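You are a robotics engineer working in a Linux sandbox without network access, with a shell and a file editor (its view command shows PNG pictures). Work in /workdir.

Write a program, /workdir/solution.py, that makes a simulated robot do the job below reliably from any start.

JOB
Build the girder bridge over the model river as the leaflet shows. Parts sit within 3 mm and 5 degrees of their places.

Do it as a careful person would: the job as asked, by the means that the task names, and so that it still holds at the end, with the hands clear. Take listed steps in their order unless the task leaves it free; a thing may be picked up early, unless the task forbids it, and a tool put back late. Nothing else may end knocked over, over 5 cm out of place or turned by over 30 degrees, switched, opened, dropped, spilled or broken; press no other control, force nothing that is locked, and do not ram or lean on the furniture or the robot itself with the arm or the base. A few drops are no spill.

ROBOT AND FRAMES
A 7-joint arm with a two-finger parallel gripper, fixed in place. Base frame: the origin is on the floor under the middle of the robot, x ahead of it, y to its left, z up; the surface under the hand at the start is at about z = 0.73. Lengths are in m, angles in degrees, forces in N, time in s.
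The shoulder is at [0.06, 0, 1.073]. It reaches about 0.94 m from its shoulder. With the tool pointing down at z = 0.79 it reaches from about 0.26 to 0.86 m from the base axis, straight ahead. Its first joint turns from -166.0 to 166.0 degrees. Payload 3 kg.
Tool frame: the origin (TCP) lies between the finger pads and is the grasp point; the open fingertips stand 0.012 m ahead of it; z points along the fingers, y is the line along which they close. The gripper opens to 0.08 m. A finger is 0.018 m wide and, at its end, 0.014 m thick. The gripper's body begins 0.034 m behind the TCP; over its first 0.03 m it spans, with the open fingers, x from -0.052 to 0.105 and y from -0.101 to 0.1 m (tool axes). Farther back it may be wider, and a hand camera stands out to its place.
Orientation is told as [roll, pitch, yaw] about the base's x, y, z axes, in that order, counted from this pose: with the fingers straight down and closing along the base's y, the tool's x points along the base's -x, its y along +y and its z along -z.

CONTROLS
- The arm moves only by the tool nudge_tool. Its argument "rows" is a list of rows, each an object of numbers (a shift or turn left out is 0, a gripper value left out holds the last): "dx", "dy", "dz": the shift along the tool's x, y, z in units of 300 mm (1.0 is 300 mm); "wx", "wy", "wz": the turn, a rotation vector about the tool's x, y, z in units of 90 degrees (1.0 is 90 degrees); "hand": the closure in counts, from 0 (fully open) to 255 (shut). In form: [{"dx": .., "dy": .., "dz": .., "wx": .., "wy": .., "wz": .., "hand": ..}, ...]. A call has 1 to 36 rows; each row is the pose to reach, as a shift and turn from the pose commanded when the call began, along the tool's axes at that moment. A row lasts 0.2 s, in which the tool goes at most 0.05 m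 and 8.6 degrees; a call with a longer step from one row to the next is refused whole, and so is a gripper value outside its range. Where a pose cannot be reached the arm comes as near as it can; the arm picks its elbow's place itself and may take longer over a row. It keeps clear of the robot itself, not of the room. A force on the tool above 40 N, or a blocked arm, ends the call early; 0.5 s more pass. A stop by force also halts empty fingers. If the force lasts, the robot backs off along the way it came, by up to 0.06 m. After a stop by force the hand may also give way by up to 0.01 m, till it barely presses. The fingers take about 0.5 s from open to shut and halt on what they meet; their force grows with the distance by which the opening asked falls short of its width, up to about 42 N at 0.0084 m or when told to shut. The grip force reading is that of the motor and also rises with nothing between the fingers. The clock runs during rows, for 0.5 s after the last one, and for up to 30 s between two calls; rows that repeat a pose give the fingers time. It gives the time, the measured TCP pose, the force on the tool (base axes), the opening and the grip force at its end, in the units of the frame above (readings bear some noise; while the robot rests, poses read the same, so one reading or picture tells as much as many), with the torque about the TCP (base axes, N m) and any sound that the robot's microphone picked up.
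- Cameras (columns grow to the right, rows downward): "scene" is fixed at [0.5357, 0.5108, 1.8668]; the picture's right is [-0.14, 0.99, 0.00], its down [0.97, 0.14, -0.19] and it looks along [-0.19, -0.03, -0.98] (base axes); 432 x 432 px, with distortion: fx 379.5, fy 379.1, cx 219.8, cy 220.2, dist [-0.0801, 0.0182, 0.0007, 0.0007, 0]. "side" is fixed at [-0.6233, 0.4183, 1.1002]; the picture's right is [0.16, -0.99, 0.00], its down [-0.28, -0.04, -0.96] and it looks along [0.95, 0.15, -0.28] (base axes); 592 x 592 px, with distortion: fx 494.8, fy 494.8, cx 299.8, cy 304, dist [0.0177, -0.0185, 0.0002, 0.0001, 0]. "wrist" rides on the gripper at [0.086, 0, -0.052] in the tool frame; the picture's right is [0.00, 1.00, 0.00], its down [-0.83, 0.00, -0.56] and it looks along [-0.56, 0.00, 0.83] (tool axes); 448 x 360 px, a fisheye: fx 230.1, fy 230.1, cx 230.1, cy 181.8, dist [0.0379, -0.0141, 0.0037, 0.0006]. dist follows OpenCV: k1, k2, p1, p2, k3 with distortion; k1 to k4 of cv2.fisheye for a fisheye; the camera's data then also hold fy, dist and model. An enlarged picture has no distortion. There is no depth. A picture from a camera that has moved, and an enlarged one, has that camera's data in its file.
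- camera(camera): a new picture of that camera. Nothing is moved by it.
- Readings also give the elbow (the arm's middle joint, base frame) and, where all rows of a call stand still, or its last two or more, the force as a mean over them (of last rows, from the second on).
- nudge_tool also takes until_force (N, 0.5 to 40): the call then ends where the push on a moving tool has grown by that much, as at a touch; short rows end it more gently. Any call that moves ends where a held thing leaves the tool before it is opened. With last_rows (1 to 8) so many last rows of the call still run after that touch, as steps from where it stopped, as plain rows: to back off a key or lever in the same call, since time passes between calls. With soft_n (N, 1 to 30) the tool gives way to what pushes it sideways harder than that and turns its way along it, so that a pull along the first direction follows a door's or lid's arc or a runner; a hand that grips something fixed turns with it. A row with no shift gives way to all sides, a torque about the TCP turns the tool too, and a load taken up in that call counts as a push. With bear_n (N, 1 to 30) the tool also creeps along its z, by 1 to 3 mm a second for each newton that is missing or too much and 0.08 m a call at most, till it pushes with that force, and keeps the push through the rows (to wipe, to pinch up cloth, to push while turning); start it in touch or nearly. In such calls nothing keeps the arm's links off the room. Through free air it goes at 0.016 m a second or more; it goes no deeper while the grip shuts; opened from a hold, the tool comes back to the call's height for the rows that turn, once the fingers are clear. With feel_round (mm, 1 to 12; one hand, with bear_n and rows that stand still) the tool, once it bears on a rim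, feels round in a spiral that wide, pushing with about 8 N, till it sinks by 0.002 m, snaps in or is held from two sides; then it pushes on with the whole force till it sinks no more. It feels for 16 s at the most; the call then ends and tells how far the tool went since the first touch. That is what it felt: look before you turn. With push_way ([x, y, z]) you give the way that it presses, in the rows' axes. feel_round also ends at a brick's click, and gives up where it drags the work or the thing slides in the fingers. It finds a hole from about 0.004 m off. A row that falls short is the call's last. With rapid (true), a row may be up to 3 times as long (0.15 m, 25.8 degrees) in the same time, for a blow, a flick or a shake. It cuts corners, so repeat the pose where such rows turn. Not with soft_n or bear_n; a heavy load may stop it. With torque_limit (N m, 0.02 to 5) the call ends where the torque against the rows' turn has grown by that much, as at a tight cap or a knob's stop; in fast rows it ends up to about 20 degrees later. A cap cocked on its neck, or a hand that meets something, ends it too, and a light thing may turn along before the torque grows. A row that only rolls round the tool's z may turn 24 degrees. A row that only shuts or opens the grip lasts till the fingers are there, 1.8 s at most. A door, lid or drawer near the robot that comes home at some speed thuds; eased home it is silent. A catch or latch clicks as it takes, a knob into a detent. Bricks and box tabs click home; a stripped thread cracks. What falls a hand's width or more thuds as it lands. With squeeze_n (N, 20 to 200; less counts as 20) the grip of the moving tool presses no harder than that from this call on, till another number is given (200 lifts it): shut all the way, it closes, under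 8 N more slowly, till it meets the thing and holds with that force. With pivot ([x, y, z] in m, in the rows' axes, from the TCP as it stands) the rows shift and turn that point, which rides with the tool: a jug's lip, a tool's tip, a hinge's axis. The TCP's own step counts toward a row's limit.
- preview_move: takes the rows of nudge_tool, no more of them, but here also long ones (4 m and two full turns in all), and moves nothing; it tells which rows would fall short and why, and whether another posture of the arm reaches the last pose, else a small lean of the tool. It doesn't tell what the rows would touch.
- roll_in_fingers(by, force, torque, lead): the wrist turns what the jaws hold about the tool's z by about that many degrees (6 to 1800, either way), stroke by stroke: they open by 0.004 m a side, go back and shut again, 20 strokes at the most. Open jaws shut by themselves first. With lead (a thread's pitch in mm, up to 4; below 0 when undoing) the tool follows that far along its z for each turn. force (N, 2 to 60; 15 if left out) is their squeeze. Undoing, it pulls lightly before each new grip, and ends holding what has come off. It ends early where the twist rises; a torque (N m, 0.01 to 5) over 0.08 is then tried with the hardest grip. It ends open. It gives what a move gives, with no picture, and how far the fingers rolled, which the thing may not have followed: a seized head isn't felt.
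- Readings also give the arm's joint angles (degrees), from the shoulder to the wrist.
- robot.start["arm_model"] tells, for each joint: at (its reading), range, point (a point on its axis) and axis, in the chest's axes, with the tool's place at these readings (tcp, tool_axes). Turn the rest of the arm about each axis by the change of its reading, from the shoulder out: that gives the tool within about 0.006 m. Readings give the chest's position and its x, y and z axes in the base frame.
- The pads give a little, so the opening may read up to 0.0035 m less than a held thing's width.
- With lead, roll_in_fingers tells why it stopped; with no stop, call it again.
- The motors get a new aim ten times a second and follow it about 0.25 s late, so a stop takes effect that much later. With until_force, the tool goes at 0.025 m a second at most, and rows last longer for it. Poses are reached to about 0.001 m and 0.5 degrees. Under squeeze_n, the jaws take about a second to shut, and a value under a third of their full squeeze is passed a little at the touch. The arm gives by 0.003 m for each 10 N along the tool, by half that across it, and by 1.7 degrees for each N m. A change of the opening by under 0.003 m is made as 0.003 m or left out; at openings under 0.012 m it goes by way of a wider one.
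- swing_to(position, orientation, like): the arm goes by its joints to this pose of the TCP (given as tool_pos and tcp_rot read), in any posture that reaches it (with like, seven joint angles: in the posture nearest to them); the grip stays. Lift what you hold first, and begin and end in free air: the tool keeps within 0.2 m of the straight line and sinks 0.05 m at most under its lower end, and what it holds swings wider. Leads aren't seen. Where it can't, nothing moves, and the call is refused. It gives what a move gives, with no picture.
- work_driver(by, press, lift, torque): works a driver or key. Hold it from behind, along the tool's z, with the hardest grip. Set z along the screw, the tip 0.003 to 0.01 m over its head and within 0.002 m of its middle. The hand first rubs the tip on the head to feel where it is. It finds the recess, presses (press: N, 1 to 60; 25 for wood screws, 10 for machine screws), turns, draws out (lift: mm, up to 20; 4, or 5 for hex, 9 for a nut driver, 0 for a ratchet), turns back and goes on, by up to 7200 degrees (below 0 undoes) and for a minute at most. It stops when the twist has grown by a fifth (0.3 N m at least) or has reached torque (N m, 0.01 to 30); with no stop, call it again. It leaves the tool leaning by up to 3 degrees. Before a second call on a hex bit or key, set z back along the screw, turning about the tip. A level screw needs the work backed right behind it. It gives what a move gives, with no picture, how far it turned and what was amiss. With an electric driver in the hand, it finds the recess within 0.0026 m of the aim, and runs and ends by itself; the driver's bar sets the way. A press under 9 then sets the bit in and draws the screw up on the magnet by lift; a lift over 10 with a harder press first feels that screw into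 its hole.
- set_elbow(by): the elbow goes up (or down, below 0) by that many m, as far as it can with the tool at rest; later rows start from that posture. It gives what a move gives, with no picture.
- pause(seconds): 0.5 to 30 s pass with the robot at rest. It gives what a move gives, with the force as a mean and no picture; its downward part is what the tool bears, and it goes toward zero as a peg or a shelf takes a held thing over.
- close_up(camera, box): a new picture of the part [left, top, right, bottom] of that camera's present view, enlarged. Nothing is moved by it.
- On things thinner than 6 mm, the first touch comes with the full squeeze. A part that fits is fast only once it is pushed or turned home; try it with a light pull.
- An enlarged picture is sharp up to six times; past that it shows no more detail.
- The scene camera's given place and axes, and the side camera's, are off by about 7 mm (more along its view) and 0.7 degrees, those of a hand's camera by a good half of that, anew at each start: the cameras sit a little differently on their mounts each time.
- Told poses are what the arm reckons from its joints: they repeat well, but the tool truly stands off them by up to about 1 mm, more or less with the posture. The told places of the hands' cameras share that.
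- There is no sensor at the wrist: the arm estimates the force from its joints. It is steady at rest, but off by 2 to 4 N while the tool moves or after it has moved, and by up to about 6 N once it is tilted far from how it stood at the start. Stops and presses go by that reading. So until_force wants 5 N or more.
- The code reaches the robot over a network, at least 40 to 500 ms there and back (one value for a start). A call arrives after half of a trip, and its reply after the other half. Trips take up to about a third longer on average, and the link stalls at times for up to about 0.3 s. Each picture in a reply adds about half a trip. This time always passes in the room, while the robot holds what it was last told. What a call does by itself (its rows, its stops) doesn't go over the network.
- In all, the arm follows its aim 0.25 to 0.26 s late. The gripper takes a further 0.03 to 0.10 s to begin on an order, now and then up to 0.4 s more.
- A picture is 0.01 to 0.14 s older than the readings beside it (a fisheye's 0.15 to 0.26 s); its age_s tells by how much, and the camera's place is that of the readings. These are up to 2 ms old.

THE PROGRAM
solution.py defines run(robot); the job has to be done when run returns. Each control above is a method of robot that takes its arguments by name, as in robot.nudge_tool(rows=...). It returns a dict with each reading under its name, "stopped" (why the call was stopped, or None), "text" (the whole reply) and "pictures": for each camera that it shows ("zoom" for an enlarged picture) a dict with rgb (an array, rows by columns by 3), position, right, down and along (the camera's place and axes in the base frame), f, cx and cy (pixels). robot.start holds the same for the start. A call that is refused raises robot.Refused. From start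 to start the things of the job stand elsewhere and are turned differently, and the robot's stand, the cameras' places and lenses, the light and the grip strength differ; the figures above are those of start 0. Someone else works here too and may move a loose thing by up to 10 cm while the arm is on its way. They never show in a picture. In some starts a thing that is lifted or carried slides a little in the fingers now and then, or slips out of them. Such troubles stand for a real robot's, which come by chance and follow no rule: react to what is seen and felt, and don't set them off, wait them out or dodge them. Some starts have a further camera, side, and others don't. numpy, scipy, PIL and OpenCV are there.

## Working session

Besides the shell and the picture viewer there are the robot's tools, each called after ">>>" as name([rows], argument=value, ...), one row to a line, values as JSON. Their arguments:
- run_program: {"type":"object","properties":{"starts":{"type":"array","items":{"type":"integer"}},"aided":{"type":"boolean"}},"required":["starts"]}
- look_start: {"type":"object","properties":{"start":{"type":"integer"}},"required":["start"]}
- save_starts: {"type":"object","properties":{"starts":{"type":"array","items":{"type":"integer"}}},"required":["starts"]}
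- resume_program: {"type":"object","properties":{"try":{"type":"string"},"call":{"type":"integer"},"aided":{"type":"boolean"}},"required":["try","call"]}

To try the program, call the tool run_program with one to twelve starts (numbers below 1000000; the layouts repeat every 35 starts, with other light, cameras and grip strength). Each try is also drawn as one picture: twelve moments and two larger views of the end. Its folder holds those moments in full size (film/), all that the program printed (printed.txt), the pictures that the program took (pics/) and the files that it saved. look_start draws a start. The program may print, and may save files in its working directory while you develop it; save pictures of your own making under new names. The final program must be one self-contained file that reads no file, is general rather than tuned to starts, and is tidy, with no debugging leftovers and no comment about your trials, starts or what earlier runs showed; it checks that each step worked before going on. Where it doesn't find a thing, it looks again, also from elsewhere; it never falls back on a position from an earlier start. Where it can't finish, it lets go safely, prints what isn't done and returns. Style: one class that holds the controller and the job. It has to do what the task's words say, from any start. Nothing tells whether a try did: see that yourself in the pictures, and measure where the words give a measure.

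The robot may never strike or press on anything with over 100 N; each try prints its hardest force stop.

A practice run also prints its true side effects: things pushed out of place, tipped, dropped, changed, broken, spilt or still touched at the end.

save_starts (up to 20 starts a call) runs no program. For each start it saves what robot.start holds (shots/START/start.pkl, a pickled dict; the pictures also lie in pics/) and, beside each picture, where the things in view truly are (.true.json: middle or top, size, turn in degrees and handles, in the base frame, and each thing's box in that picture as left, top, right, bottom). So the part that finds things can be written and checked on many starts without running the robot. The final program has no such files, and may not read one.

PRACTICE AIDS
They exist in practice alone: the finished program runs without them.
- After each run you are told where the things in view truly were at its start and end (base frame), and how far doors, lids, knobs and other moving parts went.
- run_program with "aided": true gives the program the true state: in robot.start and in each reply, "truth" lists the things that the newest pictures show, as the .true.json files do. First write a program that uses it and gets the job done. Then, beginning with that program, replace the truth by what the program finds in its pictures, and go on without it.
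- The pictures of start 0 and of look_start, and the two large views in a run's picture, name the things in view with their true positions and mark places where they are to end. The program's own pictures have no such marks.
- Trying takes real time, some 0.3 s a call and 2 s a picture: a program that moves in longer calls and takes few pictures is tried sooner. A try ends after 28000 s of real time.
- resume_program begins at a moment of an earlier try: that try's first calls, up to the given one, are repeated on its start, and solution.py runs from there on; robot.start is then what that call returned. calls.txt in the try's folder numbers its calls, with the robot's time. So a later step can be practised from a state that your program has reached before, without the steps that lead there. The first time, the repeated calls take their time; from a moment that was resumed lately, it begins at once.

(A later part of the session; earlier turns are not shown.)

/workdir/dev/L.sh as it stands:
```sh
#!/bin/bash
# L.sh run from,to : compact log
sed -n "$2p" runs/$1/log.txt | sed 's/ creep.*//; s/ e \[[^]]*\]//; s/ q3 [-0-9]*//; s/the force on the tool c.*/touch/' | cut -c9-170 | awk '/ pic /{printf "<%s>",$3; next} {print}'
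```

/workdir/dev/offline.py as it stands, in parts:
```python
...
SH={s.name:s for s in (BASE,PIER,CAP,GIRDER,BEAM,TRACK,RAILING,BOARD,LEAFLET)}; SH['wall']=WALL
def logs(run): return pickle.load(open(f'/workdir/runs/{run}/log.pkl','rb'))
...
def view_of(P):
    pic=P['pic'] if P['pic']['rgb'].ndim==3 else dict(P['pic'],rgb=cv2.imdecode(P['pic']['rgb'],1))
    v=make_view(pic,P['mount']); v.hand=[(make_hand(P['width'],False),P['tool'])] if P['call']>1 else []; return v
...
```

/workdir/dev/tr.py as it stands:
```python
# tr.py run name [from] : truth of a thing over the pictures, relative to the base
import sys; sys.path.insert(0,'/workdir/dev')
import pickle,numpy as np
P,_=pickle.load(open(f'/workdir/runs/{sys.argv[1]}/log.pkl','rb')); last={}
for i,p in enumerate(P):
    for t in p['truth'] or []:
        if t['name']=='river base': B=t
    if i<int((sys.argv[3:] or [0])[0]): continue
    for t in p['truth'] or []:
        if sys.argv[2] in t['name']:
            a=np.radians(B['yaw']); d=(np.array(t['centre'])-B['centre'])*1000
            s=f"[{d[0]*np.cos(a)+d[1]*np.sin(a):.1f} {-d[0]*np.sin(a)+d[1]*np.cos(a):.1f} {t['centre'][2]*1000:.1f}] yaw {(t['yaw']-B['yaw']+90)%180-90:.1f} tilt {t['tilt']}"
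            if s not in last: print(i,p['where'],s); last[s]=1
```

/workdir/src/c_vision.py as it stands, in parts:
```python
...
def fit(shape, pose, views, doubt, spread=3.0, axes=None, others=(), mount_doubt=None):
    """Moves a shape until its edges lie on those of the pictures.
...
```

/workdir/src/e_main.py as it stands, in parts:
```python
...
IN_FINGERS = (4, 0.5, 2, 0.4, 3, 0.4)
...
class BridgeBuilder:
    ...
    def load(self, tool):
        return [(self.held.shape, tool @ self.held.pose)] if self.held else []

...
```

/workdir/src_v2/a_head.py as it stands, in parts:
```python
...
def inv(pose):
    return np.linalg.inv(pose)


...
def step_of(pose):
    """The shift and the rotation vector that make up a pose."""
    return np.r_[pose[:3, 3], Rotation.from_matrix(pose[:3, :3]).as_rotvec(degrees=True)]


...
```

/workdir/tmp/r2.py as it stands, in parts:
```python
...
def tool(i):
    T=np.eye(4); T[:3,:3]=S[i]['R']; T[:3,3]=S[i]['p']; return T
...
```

View /workdir/tmp/a.png

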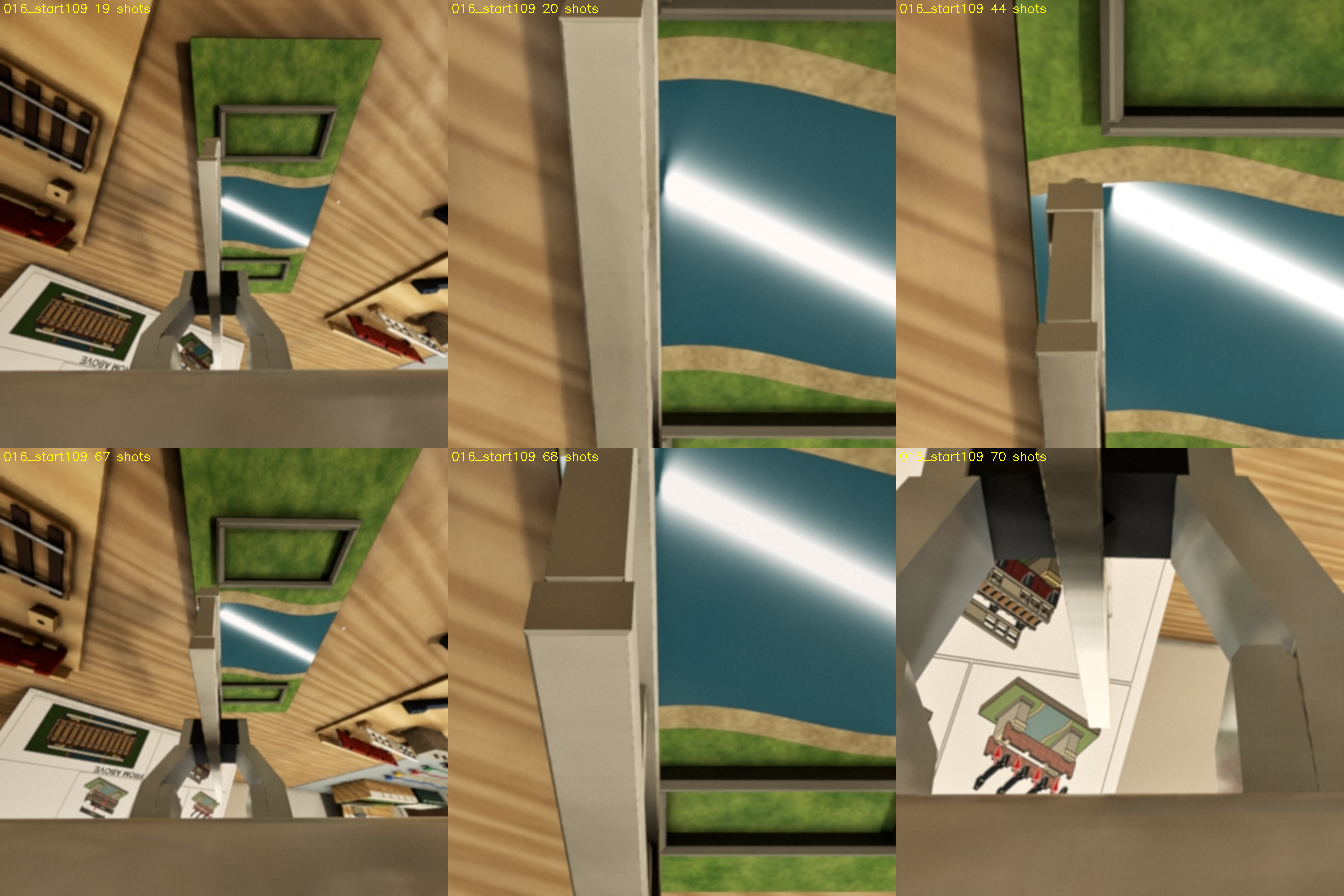

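```bash
cd /workdir && cat > tmp/h1.py <<'E'
import sys; sys.path.insert(0,'/workdir/dev')
from offline import *
np.set_printoptions(precision=1)
for run in ('016_start109','016_start116','016_start119'):
    D=pickle.load(open(f'runs/{run}/data.pkl','rb')); P,_=logs(run)
    for d in D:
        sh=SH[d['name']]; V=[view_of(P[i]) for i in d['ids']]; tool=P[d['ids'][0]]['tool']; out=[]
        for vs in ([V[0]],[V[2],V[3]],[V[0],V[2],V[3]]):
            r=fit(sh,tool@d['hold'],vs,IN_FINGERS,1.5,tool); e=step_of(inv(tool@d['hold'])@r.pose)*np.sign(d['hold'][0,0])**np.array([1,0,0,0,1,0])
            out.append(f'{e[0]:5.1f}{e[2]:5.1f}{e[4]:5.1f} m{r.match:.2f} n{r.count:3d} |')
        print(run[-3:],d['name'][:4],d['tag'],f"{str(d['grasp']):10}",*out)
E
python tmp/h1.py
```

```text
109 rail pick (28, 0)      0.1 -0.3 -0.2 m0.64 n248 |   1.4 -1.8 -1.8 m0.76 n131 |   0.2  0.7 -0.1 m0.69 n380 |
109 rail base (28, 0)      5.4 -2.4 -4.8 m0.60 n264 |   0.9  7.1  1.0 m0.80 n127 |   1.0  6.8  0.9 m0.56 n379 |
109 rail pick (42, 0)      0.8  1.8  0.0 m0.58 n239 |   0.2  0.6  0.1 m0.80 n 98 |   0.4  1.4  0.2 m0.65 n332 |
109 rail base (42, 0)      0.2  0.2 -0.0 m0.53 n246 |  -0.1 -0.7 -0.2 m0.78 n 98 |  -0.1 -0.4 -0.1 m0.59 n334 |
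109 rail pick (56, 0)      0.4  1.5  0.4 m0.61 n237 |  -0.3  0.1  0.1 m0.79 n 84 |  -0.1  1.3  0.5 m0.67 n311 |
109 rail base (56, 0)     -0.3 -1.5 -0.5 m0.55 n252 |  -0.5 -0.2 -0.1 m0.79 n 84 |  -0.4 -0.1 -0.1 m0.60 n335 |
109 rail pick (14, -12)    0.7  1.3  0.0 m0.70 n224 |   1.2 -0.9 -0.9 m0.79 n135 |   0.6  1.0  0.1 m0.72 n361 |
109 rail base (14, -12)    1.1  1.7 -0.2 m0.56 n237 |   0.7  0.2 -0.1 m0.78 n149 |   0.6  0.2 -0.1 m0.53 n385 |
109 rail pick (28, -12)    0.1  1.5  0.0 m0.69 n211 |  -0.0  1.3  0.0 m0.78 n133 |   0.0  1.5  0.1 m0.72 n349 |
109 rail base (28, -12)   -0.2  1.1  0.2 m0.54 n247 |  -0.3  1.6  0.5 m0.79 n121 |  -0.2  1.7  0.5 m0.62 n363 |
109 gird pick (0, 0)      -0.1  0.6  0.3 m0.57 n303 |   0.5  0.1 -0.6 m0.72 n137 |   0.1  0.6  0.1 m0.61 n443 |
109 gird base (0, 0)      -0.1  0.5  0.2 m0.60 n305 |   0.7  0.2 -0.7 m0.75 n137 |   0.3  0.6 -0.1 m0.63 n446 |
109 gird pick (14, -12)    1.3  0.7 -0.3 m0.52 n277 |   2.8 -3.0 -2.8 m0.70 n124 |   1.0  0.5 -0.3 m0.56 n403 |
109 gird base (14, -12)    1.6  1.0 -0.4 m0.53 n279 |   0.3 -0.4 -0.2 m0.80 n122 |   0.0  0.2  0.2 m0.61 n406 |
109 gird pick (56, 0)      1.0  0.1  0.1 m0.62 n261 |   1.1  1.5  0.5 m0.74 n116 |   0.9  0.1  0.0 m0.65 n376 |
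109 gird base (56, 0)      0.9 -0.2 -0.0 m0.63 n266 |   0.9 -0.2 -0.0 m0.83 n117 |   0.9 -0.2 -0.0 m0.68 n385 |
116 rail pick (28, 0)      0.4  2.5  0.7 m0.76 n243 |   0.4  1.6  0.4 m0.81 n133 |   0.3  2.2  0.7 m0.77 n372 |
116 rail base (28, 0)      0.9  0.6 -0.3 m0.62 n251 |   0.2  3.2  1.0 m0.79 n125 |   0.1  0.9  0.5 m0.72 n367 |
116 gird pick (0, 0)       0.7  0.0  0.8 m0.64 n308 |   1.2 -0.3  0.2 m0.83 n143 |   0.8  0.1  0.8 m0.69 n455 |
116 gird base (0, 0)       0.7  0.0  0.9 m0.66 n309 |   1.1 -0.2  0.3 m0.84 n143 |   0.8  0.0  0.8 m0.71 n453 |
116 gird pick (14, -12)    0.4  0.2  0.3 m0.59 n288 |   0.5 -0.4 -0.0 m0.82 n130 |   0.3  0.2  0.3 m0.65 n420 |
116 gird base (14, -12)    0.4  0.2  0.3 m0.64 n289 |   0.7 -0.4 -0.1 m0.89 n133 |   0.4  0.2  0.3 m0.71 n420 |
116 gird pick (56, 0)      0.8  0.8  0.3 m0.64 n257 |   0.7  0.3  0.0 m0.83 n116 |   0.7  0.5  0.2 m0.68 n373 |
116 gird base (56, 0)      0.7  0.7  0.3 m0.70 n257 |   0.8  0.7  0.2 m0.86 n116 |   0.7  0.6  0.2 m0.75 n373 |
119 rail pick (28, 0)      0.4  1.2  0.1 m0.72 n224 |   0.3  1.3  0.2 m0.78 n104 |   0.3  1.5  0.2 m0.74 n378 |
119 rail base (28, 0)      0.5 -0.9 -0.6 m0.71 n268 |   0.3  2.2  0.4 m0.85 n121 |   0.3  1.5  0.2 m0.75 n375 |
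119 rail pick (42, 0)      0.8  2.7  0.4 m0.65 n220 |  -0.6 -0.4 -0.1 m0.81 n 90 |  -0.2  1.2  0.3 m0.68 n311 |
119 rail base (42, 0)     -0.5  0.3  0.3 m0.70 n233 |  -0.5  2.2  0.9 m0.83 n 89 |  -0.8  0.9  0.6 m0.72 n328 |
119 rail pick (56, 0)     -1.0  3.4  1.7 m0.64 n193 |  -0.3  5.8  2.3 m0.79 n 72 |  -0.9  3.6  1.7 m0.69 n263 |
119 rail base (56, 0)     -0.9  1.0  0.6 m0.66 n206 |   1.0  8.8  3.1 m0.73 n 70 |   0.1  5.8  2.2 m0.66 n266 |
119 rail pick (14, -12)    0.3  1.0 -0.1 m0.79 n288 |  -0.2 -0.1 -0.1 m0.84 n118 |  -0.2  0.6  0.1 m0.79 n386 |
119 rail base (14, -12)    0.1  0.9 -0.2 m0.66 n265 |  -0.0  0.7 -0.1 m0.80 n 97 |  -0.0  0.9 -0.0 m0.70 n311 |
119 rail pick (28, -12)    0.6 -0.2 -0.4 m0.80 n253 |  -0.5  3.4  1.7 m0.85 n 91 |  -0.3  2.4  1.0 m0.78 n380 |
119 rail base (28, -12)    0.3  0.5  0.2 m0.70 n274 |  -0.3  3.5  1.7 m0.81 n 92 |  -0.2  3.0  1.5 m0.71 n311 |
119 gird pick (0, 0)      -0.5  0.2  0.7 m0.62 n201 |   0.2 -0.6 -0.4 m0.76 n 83 |  -0.1  0.1  0.2 m0.65 n291 |
119 gird base (0, 0)      -0.4  0.1  0.5 m0.67 n203 |   0.1 -0.4 -0.3 m0.85 n 86 |  -0.2  0.0  0.2 m0.71 n386 |
119 gird pick (14, -12)    0.1 -0.1  0.1 m0.58 n181 |   0.6 -1.5 -0.7 m0.69 n 64 |   0.0 -0.1  0.1 m0.61 n255 |
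119 gird base (14, -12)    0.0 -0.2  0.1 m0.66 n193 |   0.6 -1.1 -0.2 m0.88 n 61 |  -1.4 -0.5  1.1 m0.47 n240 |
119 gird pick (56, 0)      0.0  0.2 -0.1 m0.61 n182 |   0.1 -0.1 -0.3 m0.79 n 92 |   0.1  0.1 -0.2 m0.67 n267 |
119 gird base (56, 0)     -0.1  0.1 -0.0 m0.72 n187 |   0.0 -0.2 -0.2 m0.88 n 94 |  -0.1  0.1 -0.1 m0.77 n279 |
```

```bash
cd /workdir && dev/L.sh 016_start116 40,80 | cut -c1-150; python dev/tr.py 016_start116 railing 10;  python dev/tr.py 016_start119 railing 10 | grep -v "88[0-9]\|8[0-9][0-9].0\] yaw 0"; python dev/tr.py 016_start116 "deck board" 0
```

```text
  #30 nudge 23 [] t=68.0 [675.6 143.4 844.3] [-27.6, 0.3, 140.8] F [-2 0 0] w 20.1 
  #31 set_e 0 ['by'] t=69.5 [675.6 142.8 843.7] [-27.6, 0.2, 140.8] F [-3 -1 0] w 20.1 
<12>  #33 nudge 8 [] t=71.9 [701.8 175.8 824] [0.1, 0.5, 140.4] F [-2 1 1] w 20.1 
<13>  locate railing True [0.8 -1.1 0.5 -0.6 0.6 0] [680.1 190.3 738.9][-0.8 0.2 -39.5] m=0.73/0.25 n=979
  #35 nudge 2 [] t=73.6 [702.8 173.7 813.7] [0.0, 0.1, 140.7] F [-1 1 1] w 20.1 
  #36 nudge 5 ['until'] t=76.0 [702.7 174 768.3] [0.0, 0.1, 140.7] F [-2 0 1] w 20.1 
  #37 nudge 2 ['squee'] t=77.2 [702.7 173.9 768.2] [-0.3, -0.3, 140.7] F [-1 0 0] w 4.6 
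  #38 nudge 4 [] t=78.7 [702.6 173.5 790.6] [-0.3, -0.3, 140.7] F [-2 1 -1] w 4.6 
<14><15><16><17><18>  #44 nudge 17 [] t=83.7 [385.4 302.4 860.1] [0.0, 0.2, 58.1] F [-1 0 0] w 4.6 
<19><20><21><22><23>  #50 nudge 17 [] t=88.7 [702.1 174.2 804.2] [-0.7, -0.4, 140.6] F [-1 0 0] w 4.6 
  #51 nudge 2 [] t=89.7 [703.1 172.9 791.3] [0.0, -0.2, 141.0] F [-2 0 -1] w 4.6 
  #52 nudge 3 ['until'] t=91.2 [701.6 173.5 769] [-0.1, -0.2, 140.4] F [-1 1 1] w 4.6 
  #53 nudge 2 [] t=92.4 [701.4 173.4 769.1] [-0.3, -0.6, 140.4] F [-1 1 0] w 24.4 
  #54 nudge 5 [] t=94.0 [701.8 173.3 824.2] [-0.1, -0.1, 140.5] F [-2 1 -2] w 24.4 
  #55 nudge 8 [] t=96.2 [688.1 133.5 843.2] [-27.9, -0.1, 140.6] F [-1 0 -1] w 19.5 
<24>  #57 nudge 8 [] t=98.6 [713.3 164.5 824.2] [-0.1, 0.0, 140.4] F [-2 -2 0] w 19.5 
<25>  locate railing False [0 -5.2 6.6 -2.7 -0.8 0] [677.1 186.6 745.3][-2.8 -0.7 -39.4] m=0.32/0.02 n=1030
  #59 nudge 2 [] t=100.2 [714.1 164.9 813.8] [-0.1, 0.0, 140.4] F [-2 0 0] w 19.5 
  #60 nudge 5 ['until'] t=102.6 [712.6 164.6 768.3] [-0.1, 0.0, 140.9] F [-3 2 1] w 19.5 
  #61 nudge 2 ['squee'] t=103.8 [712.7 164.7 768.7] [-0.1, 0.0, 140.9] F [-2 3 1] w 0.0 
!! pick the fingers did not close on the railing []
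trouble the fingers did not close on the railing
== recover 0
  #62 nudge 8 [] t=106.0 [713.1 164.3 911.9] [-0.1, 0.0, 140.9] F [-3 1 -1] w 0.0 
== rescan 0
  #64 nudge 22 [] t=111.6 [213.8 365.1 995.7] [0.0, -0.9, 67.0] F [-1 0 -3] w 79.9 
<26>
10 look [-200.5 -343.4 758.0] yaw 73.0 tilt 0
10 look [-35.5 264.4 758.0] yaw 82.0 tilt 0
14 shots [-35.5 264.4 781.0] yaw 82.0 tilt 1
19 shots [-2.1 -43.8 850.0] yaw 0.0 tilt 1
24 look_aside [-24.5 261.8 750.0] yaw 82.0 tilt 121
30 shots [-25.0 262.7 750.0] yaw 82.0 tilt 121
42 shots [-25.8 262.1 750.0] yaw 82.0 tilt 121
54 shots [-27.2 262.5 750.0] yaw 82.0 tilt 121
10 survey_board [118.0 386.6 758.0] yaw 81.0 tilt 0
10 survey_board [20.5 -279.6 758.0] yaw 75.0 tilt 0
13 shots [21.9 -279.8 781.0] yaw 76.0 tilt 0
18 shots [-1.5 45.8 848.0] yaw 1.0 tilt 0
20 shots [-0.9 45.0 848.0] yaw 1.0 tilt 0
23 look_aside [20.5 -279.6 758.0] yaw 76.0 tilt 0
25 shots [20.5 -279.6 780.0] yaw 76.0 tilt 1
35 look_aside [19.1 -279.5 763.0] yaw 76.0 tilt 3
37 shots [19.9 -278.9 785.0] yaw 76.0 tilt 3
42 shots [-1.5 45.8 848.0] yaw 1.0 tilt 1
47 look_aside [18.5 -278.7 763.0] yaw 77.0 tilt 3
49 shots [17.7 -279.3 786.0] yaw 77.0 tilt 3
59 look_aside [17.7 -279.3 763.0] yaw 77.0 tilt 3
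61 shots [17.7 -279.3 785.0] yaw 77.0 tilt 3
71 look_aside [16.9 -279.9 763.0] yaw 77.0 tilt 3
2 overlook [37.8 254.7 743.0] yaw 82.0 tilt 0
42 shots [36.4 255.0 743.0] yaw 82.0 tilt 0
54 shots [35.5 254.5 743.0] yaw 82.0 tilt 0
```

```bash
cd /workdir && wc -l src/*.py && cat src/a_head.py src/b_shapes.py
```

```text
   80 src/a_head.py
  149 src/b_shapes.py
  280 src/c_vision.py
  163 src/d_plan.py
  671 src/e_main.py
 1343 total
"""Builds the girder bridge: piers, caps, girders, cross beams, track and railings.

Every thing is known by its shape. The wrist camera finds it by fitting the shape's
edges to pictures; the same shapes keep the hand clear of what stands around.
Lengths are in mm and angles in degrees, except where the robot is spoken to.
"""
from functools import cache
from itertools import product
from types import SimpleNamespace as Record

import cv2
import numpy as np
from scipy.spatial.transform import Rotation

TABLE = 730.0
SHOULDER = np.array([60.0, 0.0, 1073.0])
X, Y, Z = np.eye(3)


# ---------------------------------------------------------------- poses

def frame(place=(0, 0, 0), axes=np.eye(3)):
    pose = np.eye(4)
    pose[:3, :3], pose[:3, 3] = axes, place
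    return pose


def shift(x=0.0, y=0.0, z=0.0):
    return frame((x, y, z))


def turn(axis, degrees=1.0):
    vector = np.multiply(axis, degrees, dtype=float)
    return frame(axes=Rotation.from_rotvec(vector, degrees=True).as_matrix())


def inv(pose):
    return np.linalg.inv(pose)


def apply(pose, points):
    return points @ pose[:3, :3].T + pose[:3, 3]


def step_of(pose):
    """The shift and the rotation vector that make up a pose."""
    return np.r_[pose[:3, 3], Rotation.from_matrix(pose[:3, :3]).as_rotvec(degrees=True)]


def pose_of(step):
    return frame(step[:3]) @ turn(step[3:])


def gap(first, second):
    """The distance and the angle between two poses."""
    step = step_of(inv(first) @ second)
    return np.linalg.norm(step[:3]), np.linalg.norm(step[3:])


def heading(vector):
    return np.degrees(np.arctan2(vector[1], vector[0]))


def levelled(pose):
    """The level pose on the table with the same place and heading."""
    return shift(*pose[:2, 3], TABLE) @ turn(Z, heading(pose[:, 0]))


def wrap(degrees):
    return (degrees + 180) % 360 - 180


def unit(vectors):
    return vectors / (np.linalg.norm(vectors, axis=-1, keepdims=True) + 1e-12)


def without(items, unwanted):
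    return [item for item in items if item is not unwanted]


# ---------------------------------------------------------------- shapes

def block(x, y, z, chamfer=0.0, skin=True):
    """A box. A single number spans both sides; the chamfer is on top, or below if negative."""
    spans = [(-s, s) if np.isscalar(s) else s for s in (x, y, z)]
    low, high = np.array(spans, float).T
    return Record(low=low, high=high, chamfer=chamfer, skin=skin)


def mirrored(*blocks):
    """The blocks with their mirror images in x and y."""
    found = {}
    for b, sx, sy in product(blocks, (1, -1), (1, -1)):
        ends = np.sort([b.low * (sx, sy, 1), b.high * (sx, sy, 1)], axis=0)
        found[tuple(ends.flat)] = block(*ends.T, b.chamfer, b.skin)
    return list(found.values())


def planes_of(b):
    """Rows (n, d) such that n.p <= d inside the block."""
    up, end = (1, b.high[2]) if b.chamfer >= 0 else (-1, -b.low[2])
    rows = [np.r_[s * axis, max(s * axis @ b.low, s * axis @ b.high)]
            for axis, s in product((X, Y, Z), (1, -1))]
    rows += [(row + (0, 0, up, end - abs(b.chamfer))) / 2 ** 0.5 for row in rows[:4]]
    return np.array(rows)


def edges_of(b):
    cut = abs(b.chamfer)
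    levels = [(b.low[2], 0), (b.high[2], 0)]
    if b.chamfer > 0:
        levels[1:] = [(b.high[2] - cut, 0), (b.high[2], cut)]
    elif b.chamfer < 0:
        levels[:1] = [(b.low[2], cut), (b.low[2] + cut, 0)]
    rings = []
    for z, inset in levels:
        (x0, y0), (x1, y1) = b.low[:2] + inset, b.high[:2] - inset
        rings.append(np.array([(x0, y0, z), (x1, y0, z), (x1, y1, z), (x0, y1, z)]))
    edges = [pair for ring in rings for pair in zip(ring, np.roll(ring, 1, axis=0))]
    return edges + [pair for lower, upper in zip(rings, rings[1:]) for pair in zip(lower, upper)]


def inside(planes, points):
    return (points @ planes[..., :3].transpose(0, 2, 1) <= planes[:, None, :, 3]).all(2).any(0)


def make_solid(blocks):
    """A union of blocks, as far as it hides other things or stands in the way."""
    lows, highs = np.array([b.low for b in blocks]), np.array([b.high for b in blocks])
    low, high = lows.min(0), highs.max(0)
    return Record(lows=lows, highs=highs, low=low, high=high, middle=(low + high) / 2,
                  vertices=np.array([list(product(*zip(b.low, b.high))) for b in blocks]),
                  planes=np.array([planes_of(b) for b in blocks]))


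def edge_points(blocks, planes, spacing, holes):
    """Points on the creases of a union of blocks and on the rims of its holes, with their directions."""
    points, ways = [], []
    for start, end in (edge for b in blocks for edge in edges_of(b)):
        length = np.linalg.norm(end - start)
        count = int(np.ceil(length / spacing)) + (length < 6) if length > 3 else 0
        points += [start + (end - start) * (k + 0.5) / count for k in range(count)]
        ways += [(end - start) / length] * count
    points, first = np.unique(np.round(points, 3), axis=0, return_index=True)
    ways = np.array(ways)[first]
    across = unit(np.cross(ways, (0.3, 0.5, 0.7)))
    filled = sum(inside(planes, points + 0.2 * (np.cos(a) * across + np.sin(a) * np.cross(ways, across)))
                 for a in np.arange(24) * np.pi / 12)
    crease = (abs(filled - 12) > 1) & (filled < 23)
    points, ways = list(points[crease]), list(ways[crease])
    for (x, z, radius), side, angle in product(holes, (1, -1), np.arange(12) * np.pi / 6):
        points.append((side * x + radius * np.cos(angle), radius * np.sin(angle), z))
        ways.append((-np.sin(angle), np.cos(angle), 0))
    return np.array(points), np.array(ways)


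def skin_points(blocks, planes, spacing):
    """Points on the bare faces of the blocks that carry the thing's colour, with their normals."""
    points, normals = [], []
    for b, axis, side in product([b for b in blocks if b.skin], range(3), (0, 1)):
        counts = np.ceil((b.high - b.low) / spacing).astype(int)
        for share in product(*[[side] if k == axis else (np.arange(n) + 0.5) / n for k, n in enumerate(counts)]):
            points.append(b.low + (b.high - b.low) * share)
            normals.append(np.eye(3)[axis] * (2 * side - 1))
    points, normals = np.array(points), np.array(normals)
    bare = ~inside(planes, points + 0.2 * normals)
    return points[bare], normals[bare]


def make_shape(name, blocks, tint, spacing=3.0, holes=()):
    """A solid that can also be recognised: by its edges and by its tint."""
    shape = make_solid(blocks)
    shape.name, shape.tint = name, tint
    shape.points, shape.ways = edge_points(blocks, shape.planes, spacing, holes)
    shape.skin, shape.normals = skin_points(blocks, shape.planes, 4 * spacing)
    return shape


def assembly(things):
    """One shape for the edges of several (shape, pose) pairs that stand square to each other."""
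    whole = Record(name='bridge', middle=np.zeros(3), low=np.full(3, -200), high=np.full(3, 200))
    whole.points = np.vstack([apply(pose, shape.points) for shape, pose in things])
    whole.ways = np.vstack([shape.ways @ pose[:3, :3].T for shape, pose in things])
    whole.planes = np.vstack([shape.planes * (1, 1, 1, -1) @ inv(pose) * (1, 1, 1, -1) for shape, pose in things])
    return whole


# A tint holds the ranges of log(red / green), log(blue / green) and log(green), less those of wood.
GREEN = (-1.0, -0.25), (-1.5, 0.0), (-1.5, 1.5)
RED = (0.4, 2.0), (-0.2, 0.4), (-2.0, 0.5)
BLUE = (-0.6, -0.26), (0.36, 0.9), (-1.8, 0.2)
GREY = (-0.28, -0.11), (0.18, 0.45), (-0.6, 2.0)
CREAM = (-0.2, -0.11), (0.07, 0.21), (-0.4, 2.0)
WOOD = (-0.08, 0.15), (-0.25, 0.12), (-1.0, 1.0)
DARK = (-0.1, 0.3), (-0.1, 0.35), (-3.0, -0.6)

# Each part lies along its x, is gripped across its y and has its lowest point at z = 0.
BASE = make_shape('base', mirrored(
    block((60, 145), 65, (0, 15)), block(60, 65, (0, 15), skin=False),
    block((63.5, 68.5), 45.5, (15, 24), 1.8, False), block((101.5, 106.5), 45.5, (15, 24), 1.8, False),
    block((63.5, 106.5), (40.5, 45.5), (15, 24), 1.8, False)), GREEN, 6)
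PIER = make_shape('pier', mirrored(
    block(40, 16, (0, 46)), block((10.2, 15.8), 2.8, (46, 55), skin=False)), GREY)
CAP = make_shape('cap', mirrored(
    block(45, 19, (0, 10)), block((22.5, 26.5), 14, (10, 17), 1.3), block((33.5, 37.5), 14, (10, 17), 1.3)),
    CREAM, holes=[(13, 10, 3.4)])
GIRDER = make_shape('girder', mirrored(
    block(115, 3, (6, 30)), block((104.5, 114), 3, (0, 6), -2), block(25.5, 3, (30, 38), 1.4),
    block((38.5, 89.5), 3, (30, 38), 1.4), block((102.5, 115), 3, (30, 38), 1.4)), RED)
BEAM = make_shape('cross beam', mirrored(
    block(26.5, 6, (0, 5)), block(36, 6, (5, 14)), block((33.5, 36), 6, (0, 5)),
    block((29.5, 36), 6, (14, 20), 1.3), block((36, 52), 6, (0, 20))), BLUE, holes=[(45, 20, 2.8)])
TRACK = make_shape('track', mirrored(
    block(115, 29, (5, 9), skin=False), block((102.5, 111.5), 22, (0, 5), -2, False),
    block(115, (16, 18), (12, 17.5), skin=False),
    *[block((x - 4.5, x + 4.5), 27, (9, 12)) for x in range(0, 109, 18)]), DARK, 6)
RAILING = make_shape('railing', mirrored(
    block((94, 98), 2, (0, 10)), block(102, 3, (10, 16)), block(102, 2.6, (34, 38)), block(22, 2.6, (16, 34)),
    block((22, 98), 1.2, (24, 26.4)), *[block((x - 2, x + 2), 2, (16, 34)) for x in (48, 74, 100)]), GREY)
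BOARD = make_shape('board', [
    block(125, 155, (0, 8)), block(121, (149, 155), (8, 26)),
    *[block((x - 10, x + 10), (66, 82), (8, 19)) for x in (-96, 96)],
    *[block((x - 5, x + 5), (y - 3, y + 3), (8, 22)) for x in (-85, 85) for y in (109.5, 122.5)]], WOOD, 8)
LEAFLET = make_shape('leaflet', [block(210, (0, 297), (-2, 0))], GREY, 12)
LEAFLET_LEAN = shift(z=8) @ turn(X, 60)
WALL = make_solid([block(2000, (0, 500), (0, 2000))])
TABLE_TOP = make_solid([block(2000, 2000, (-500, 0))])
```

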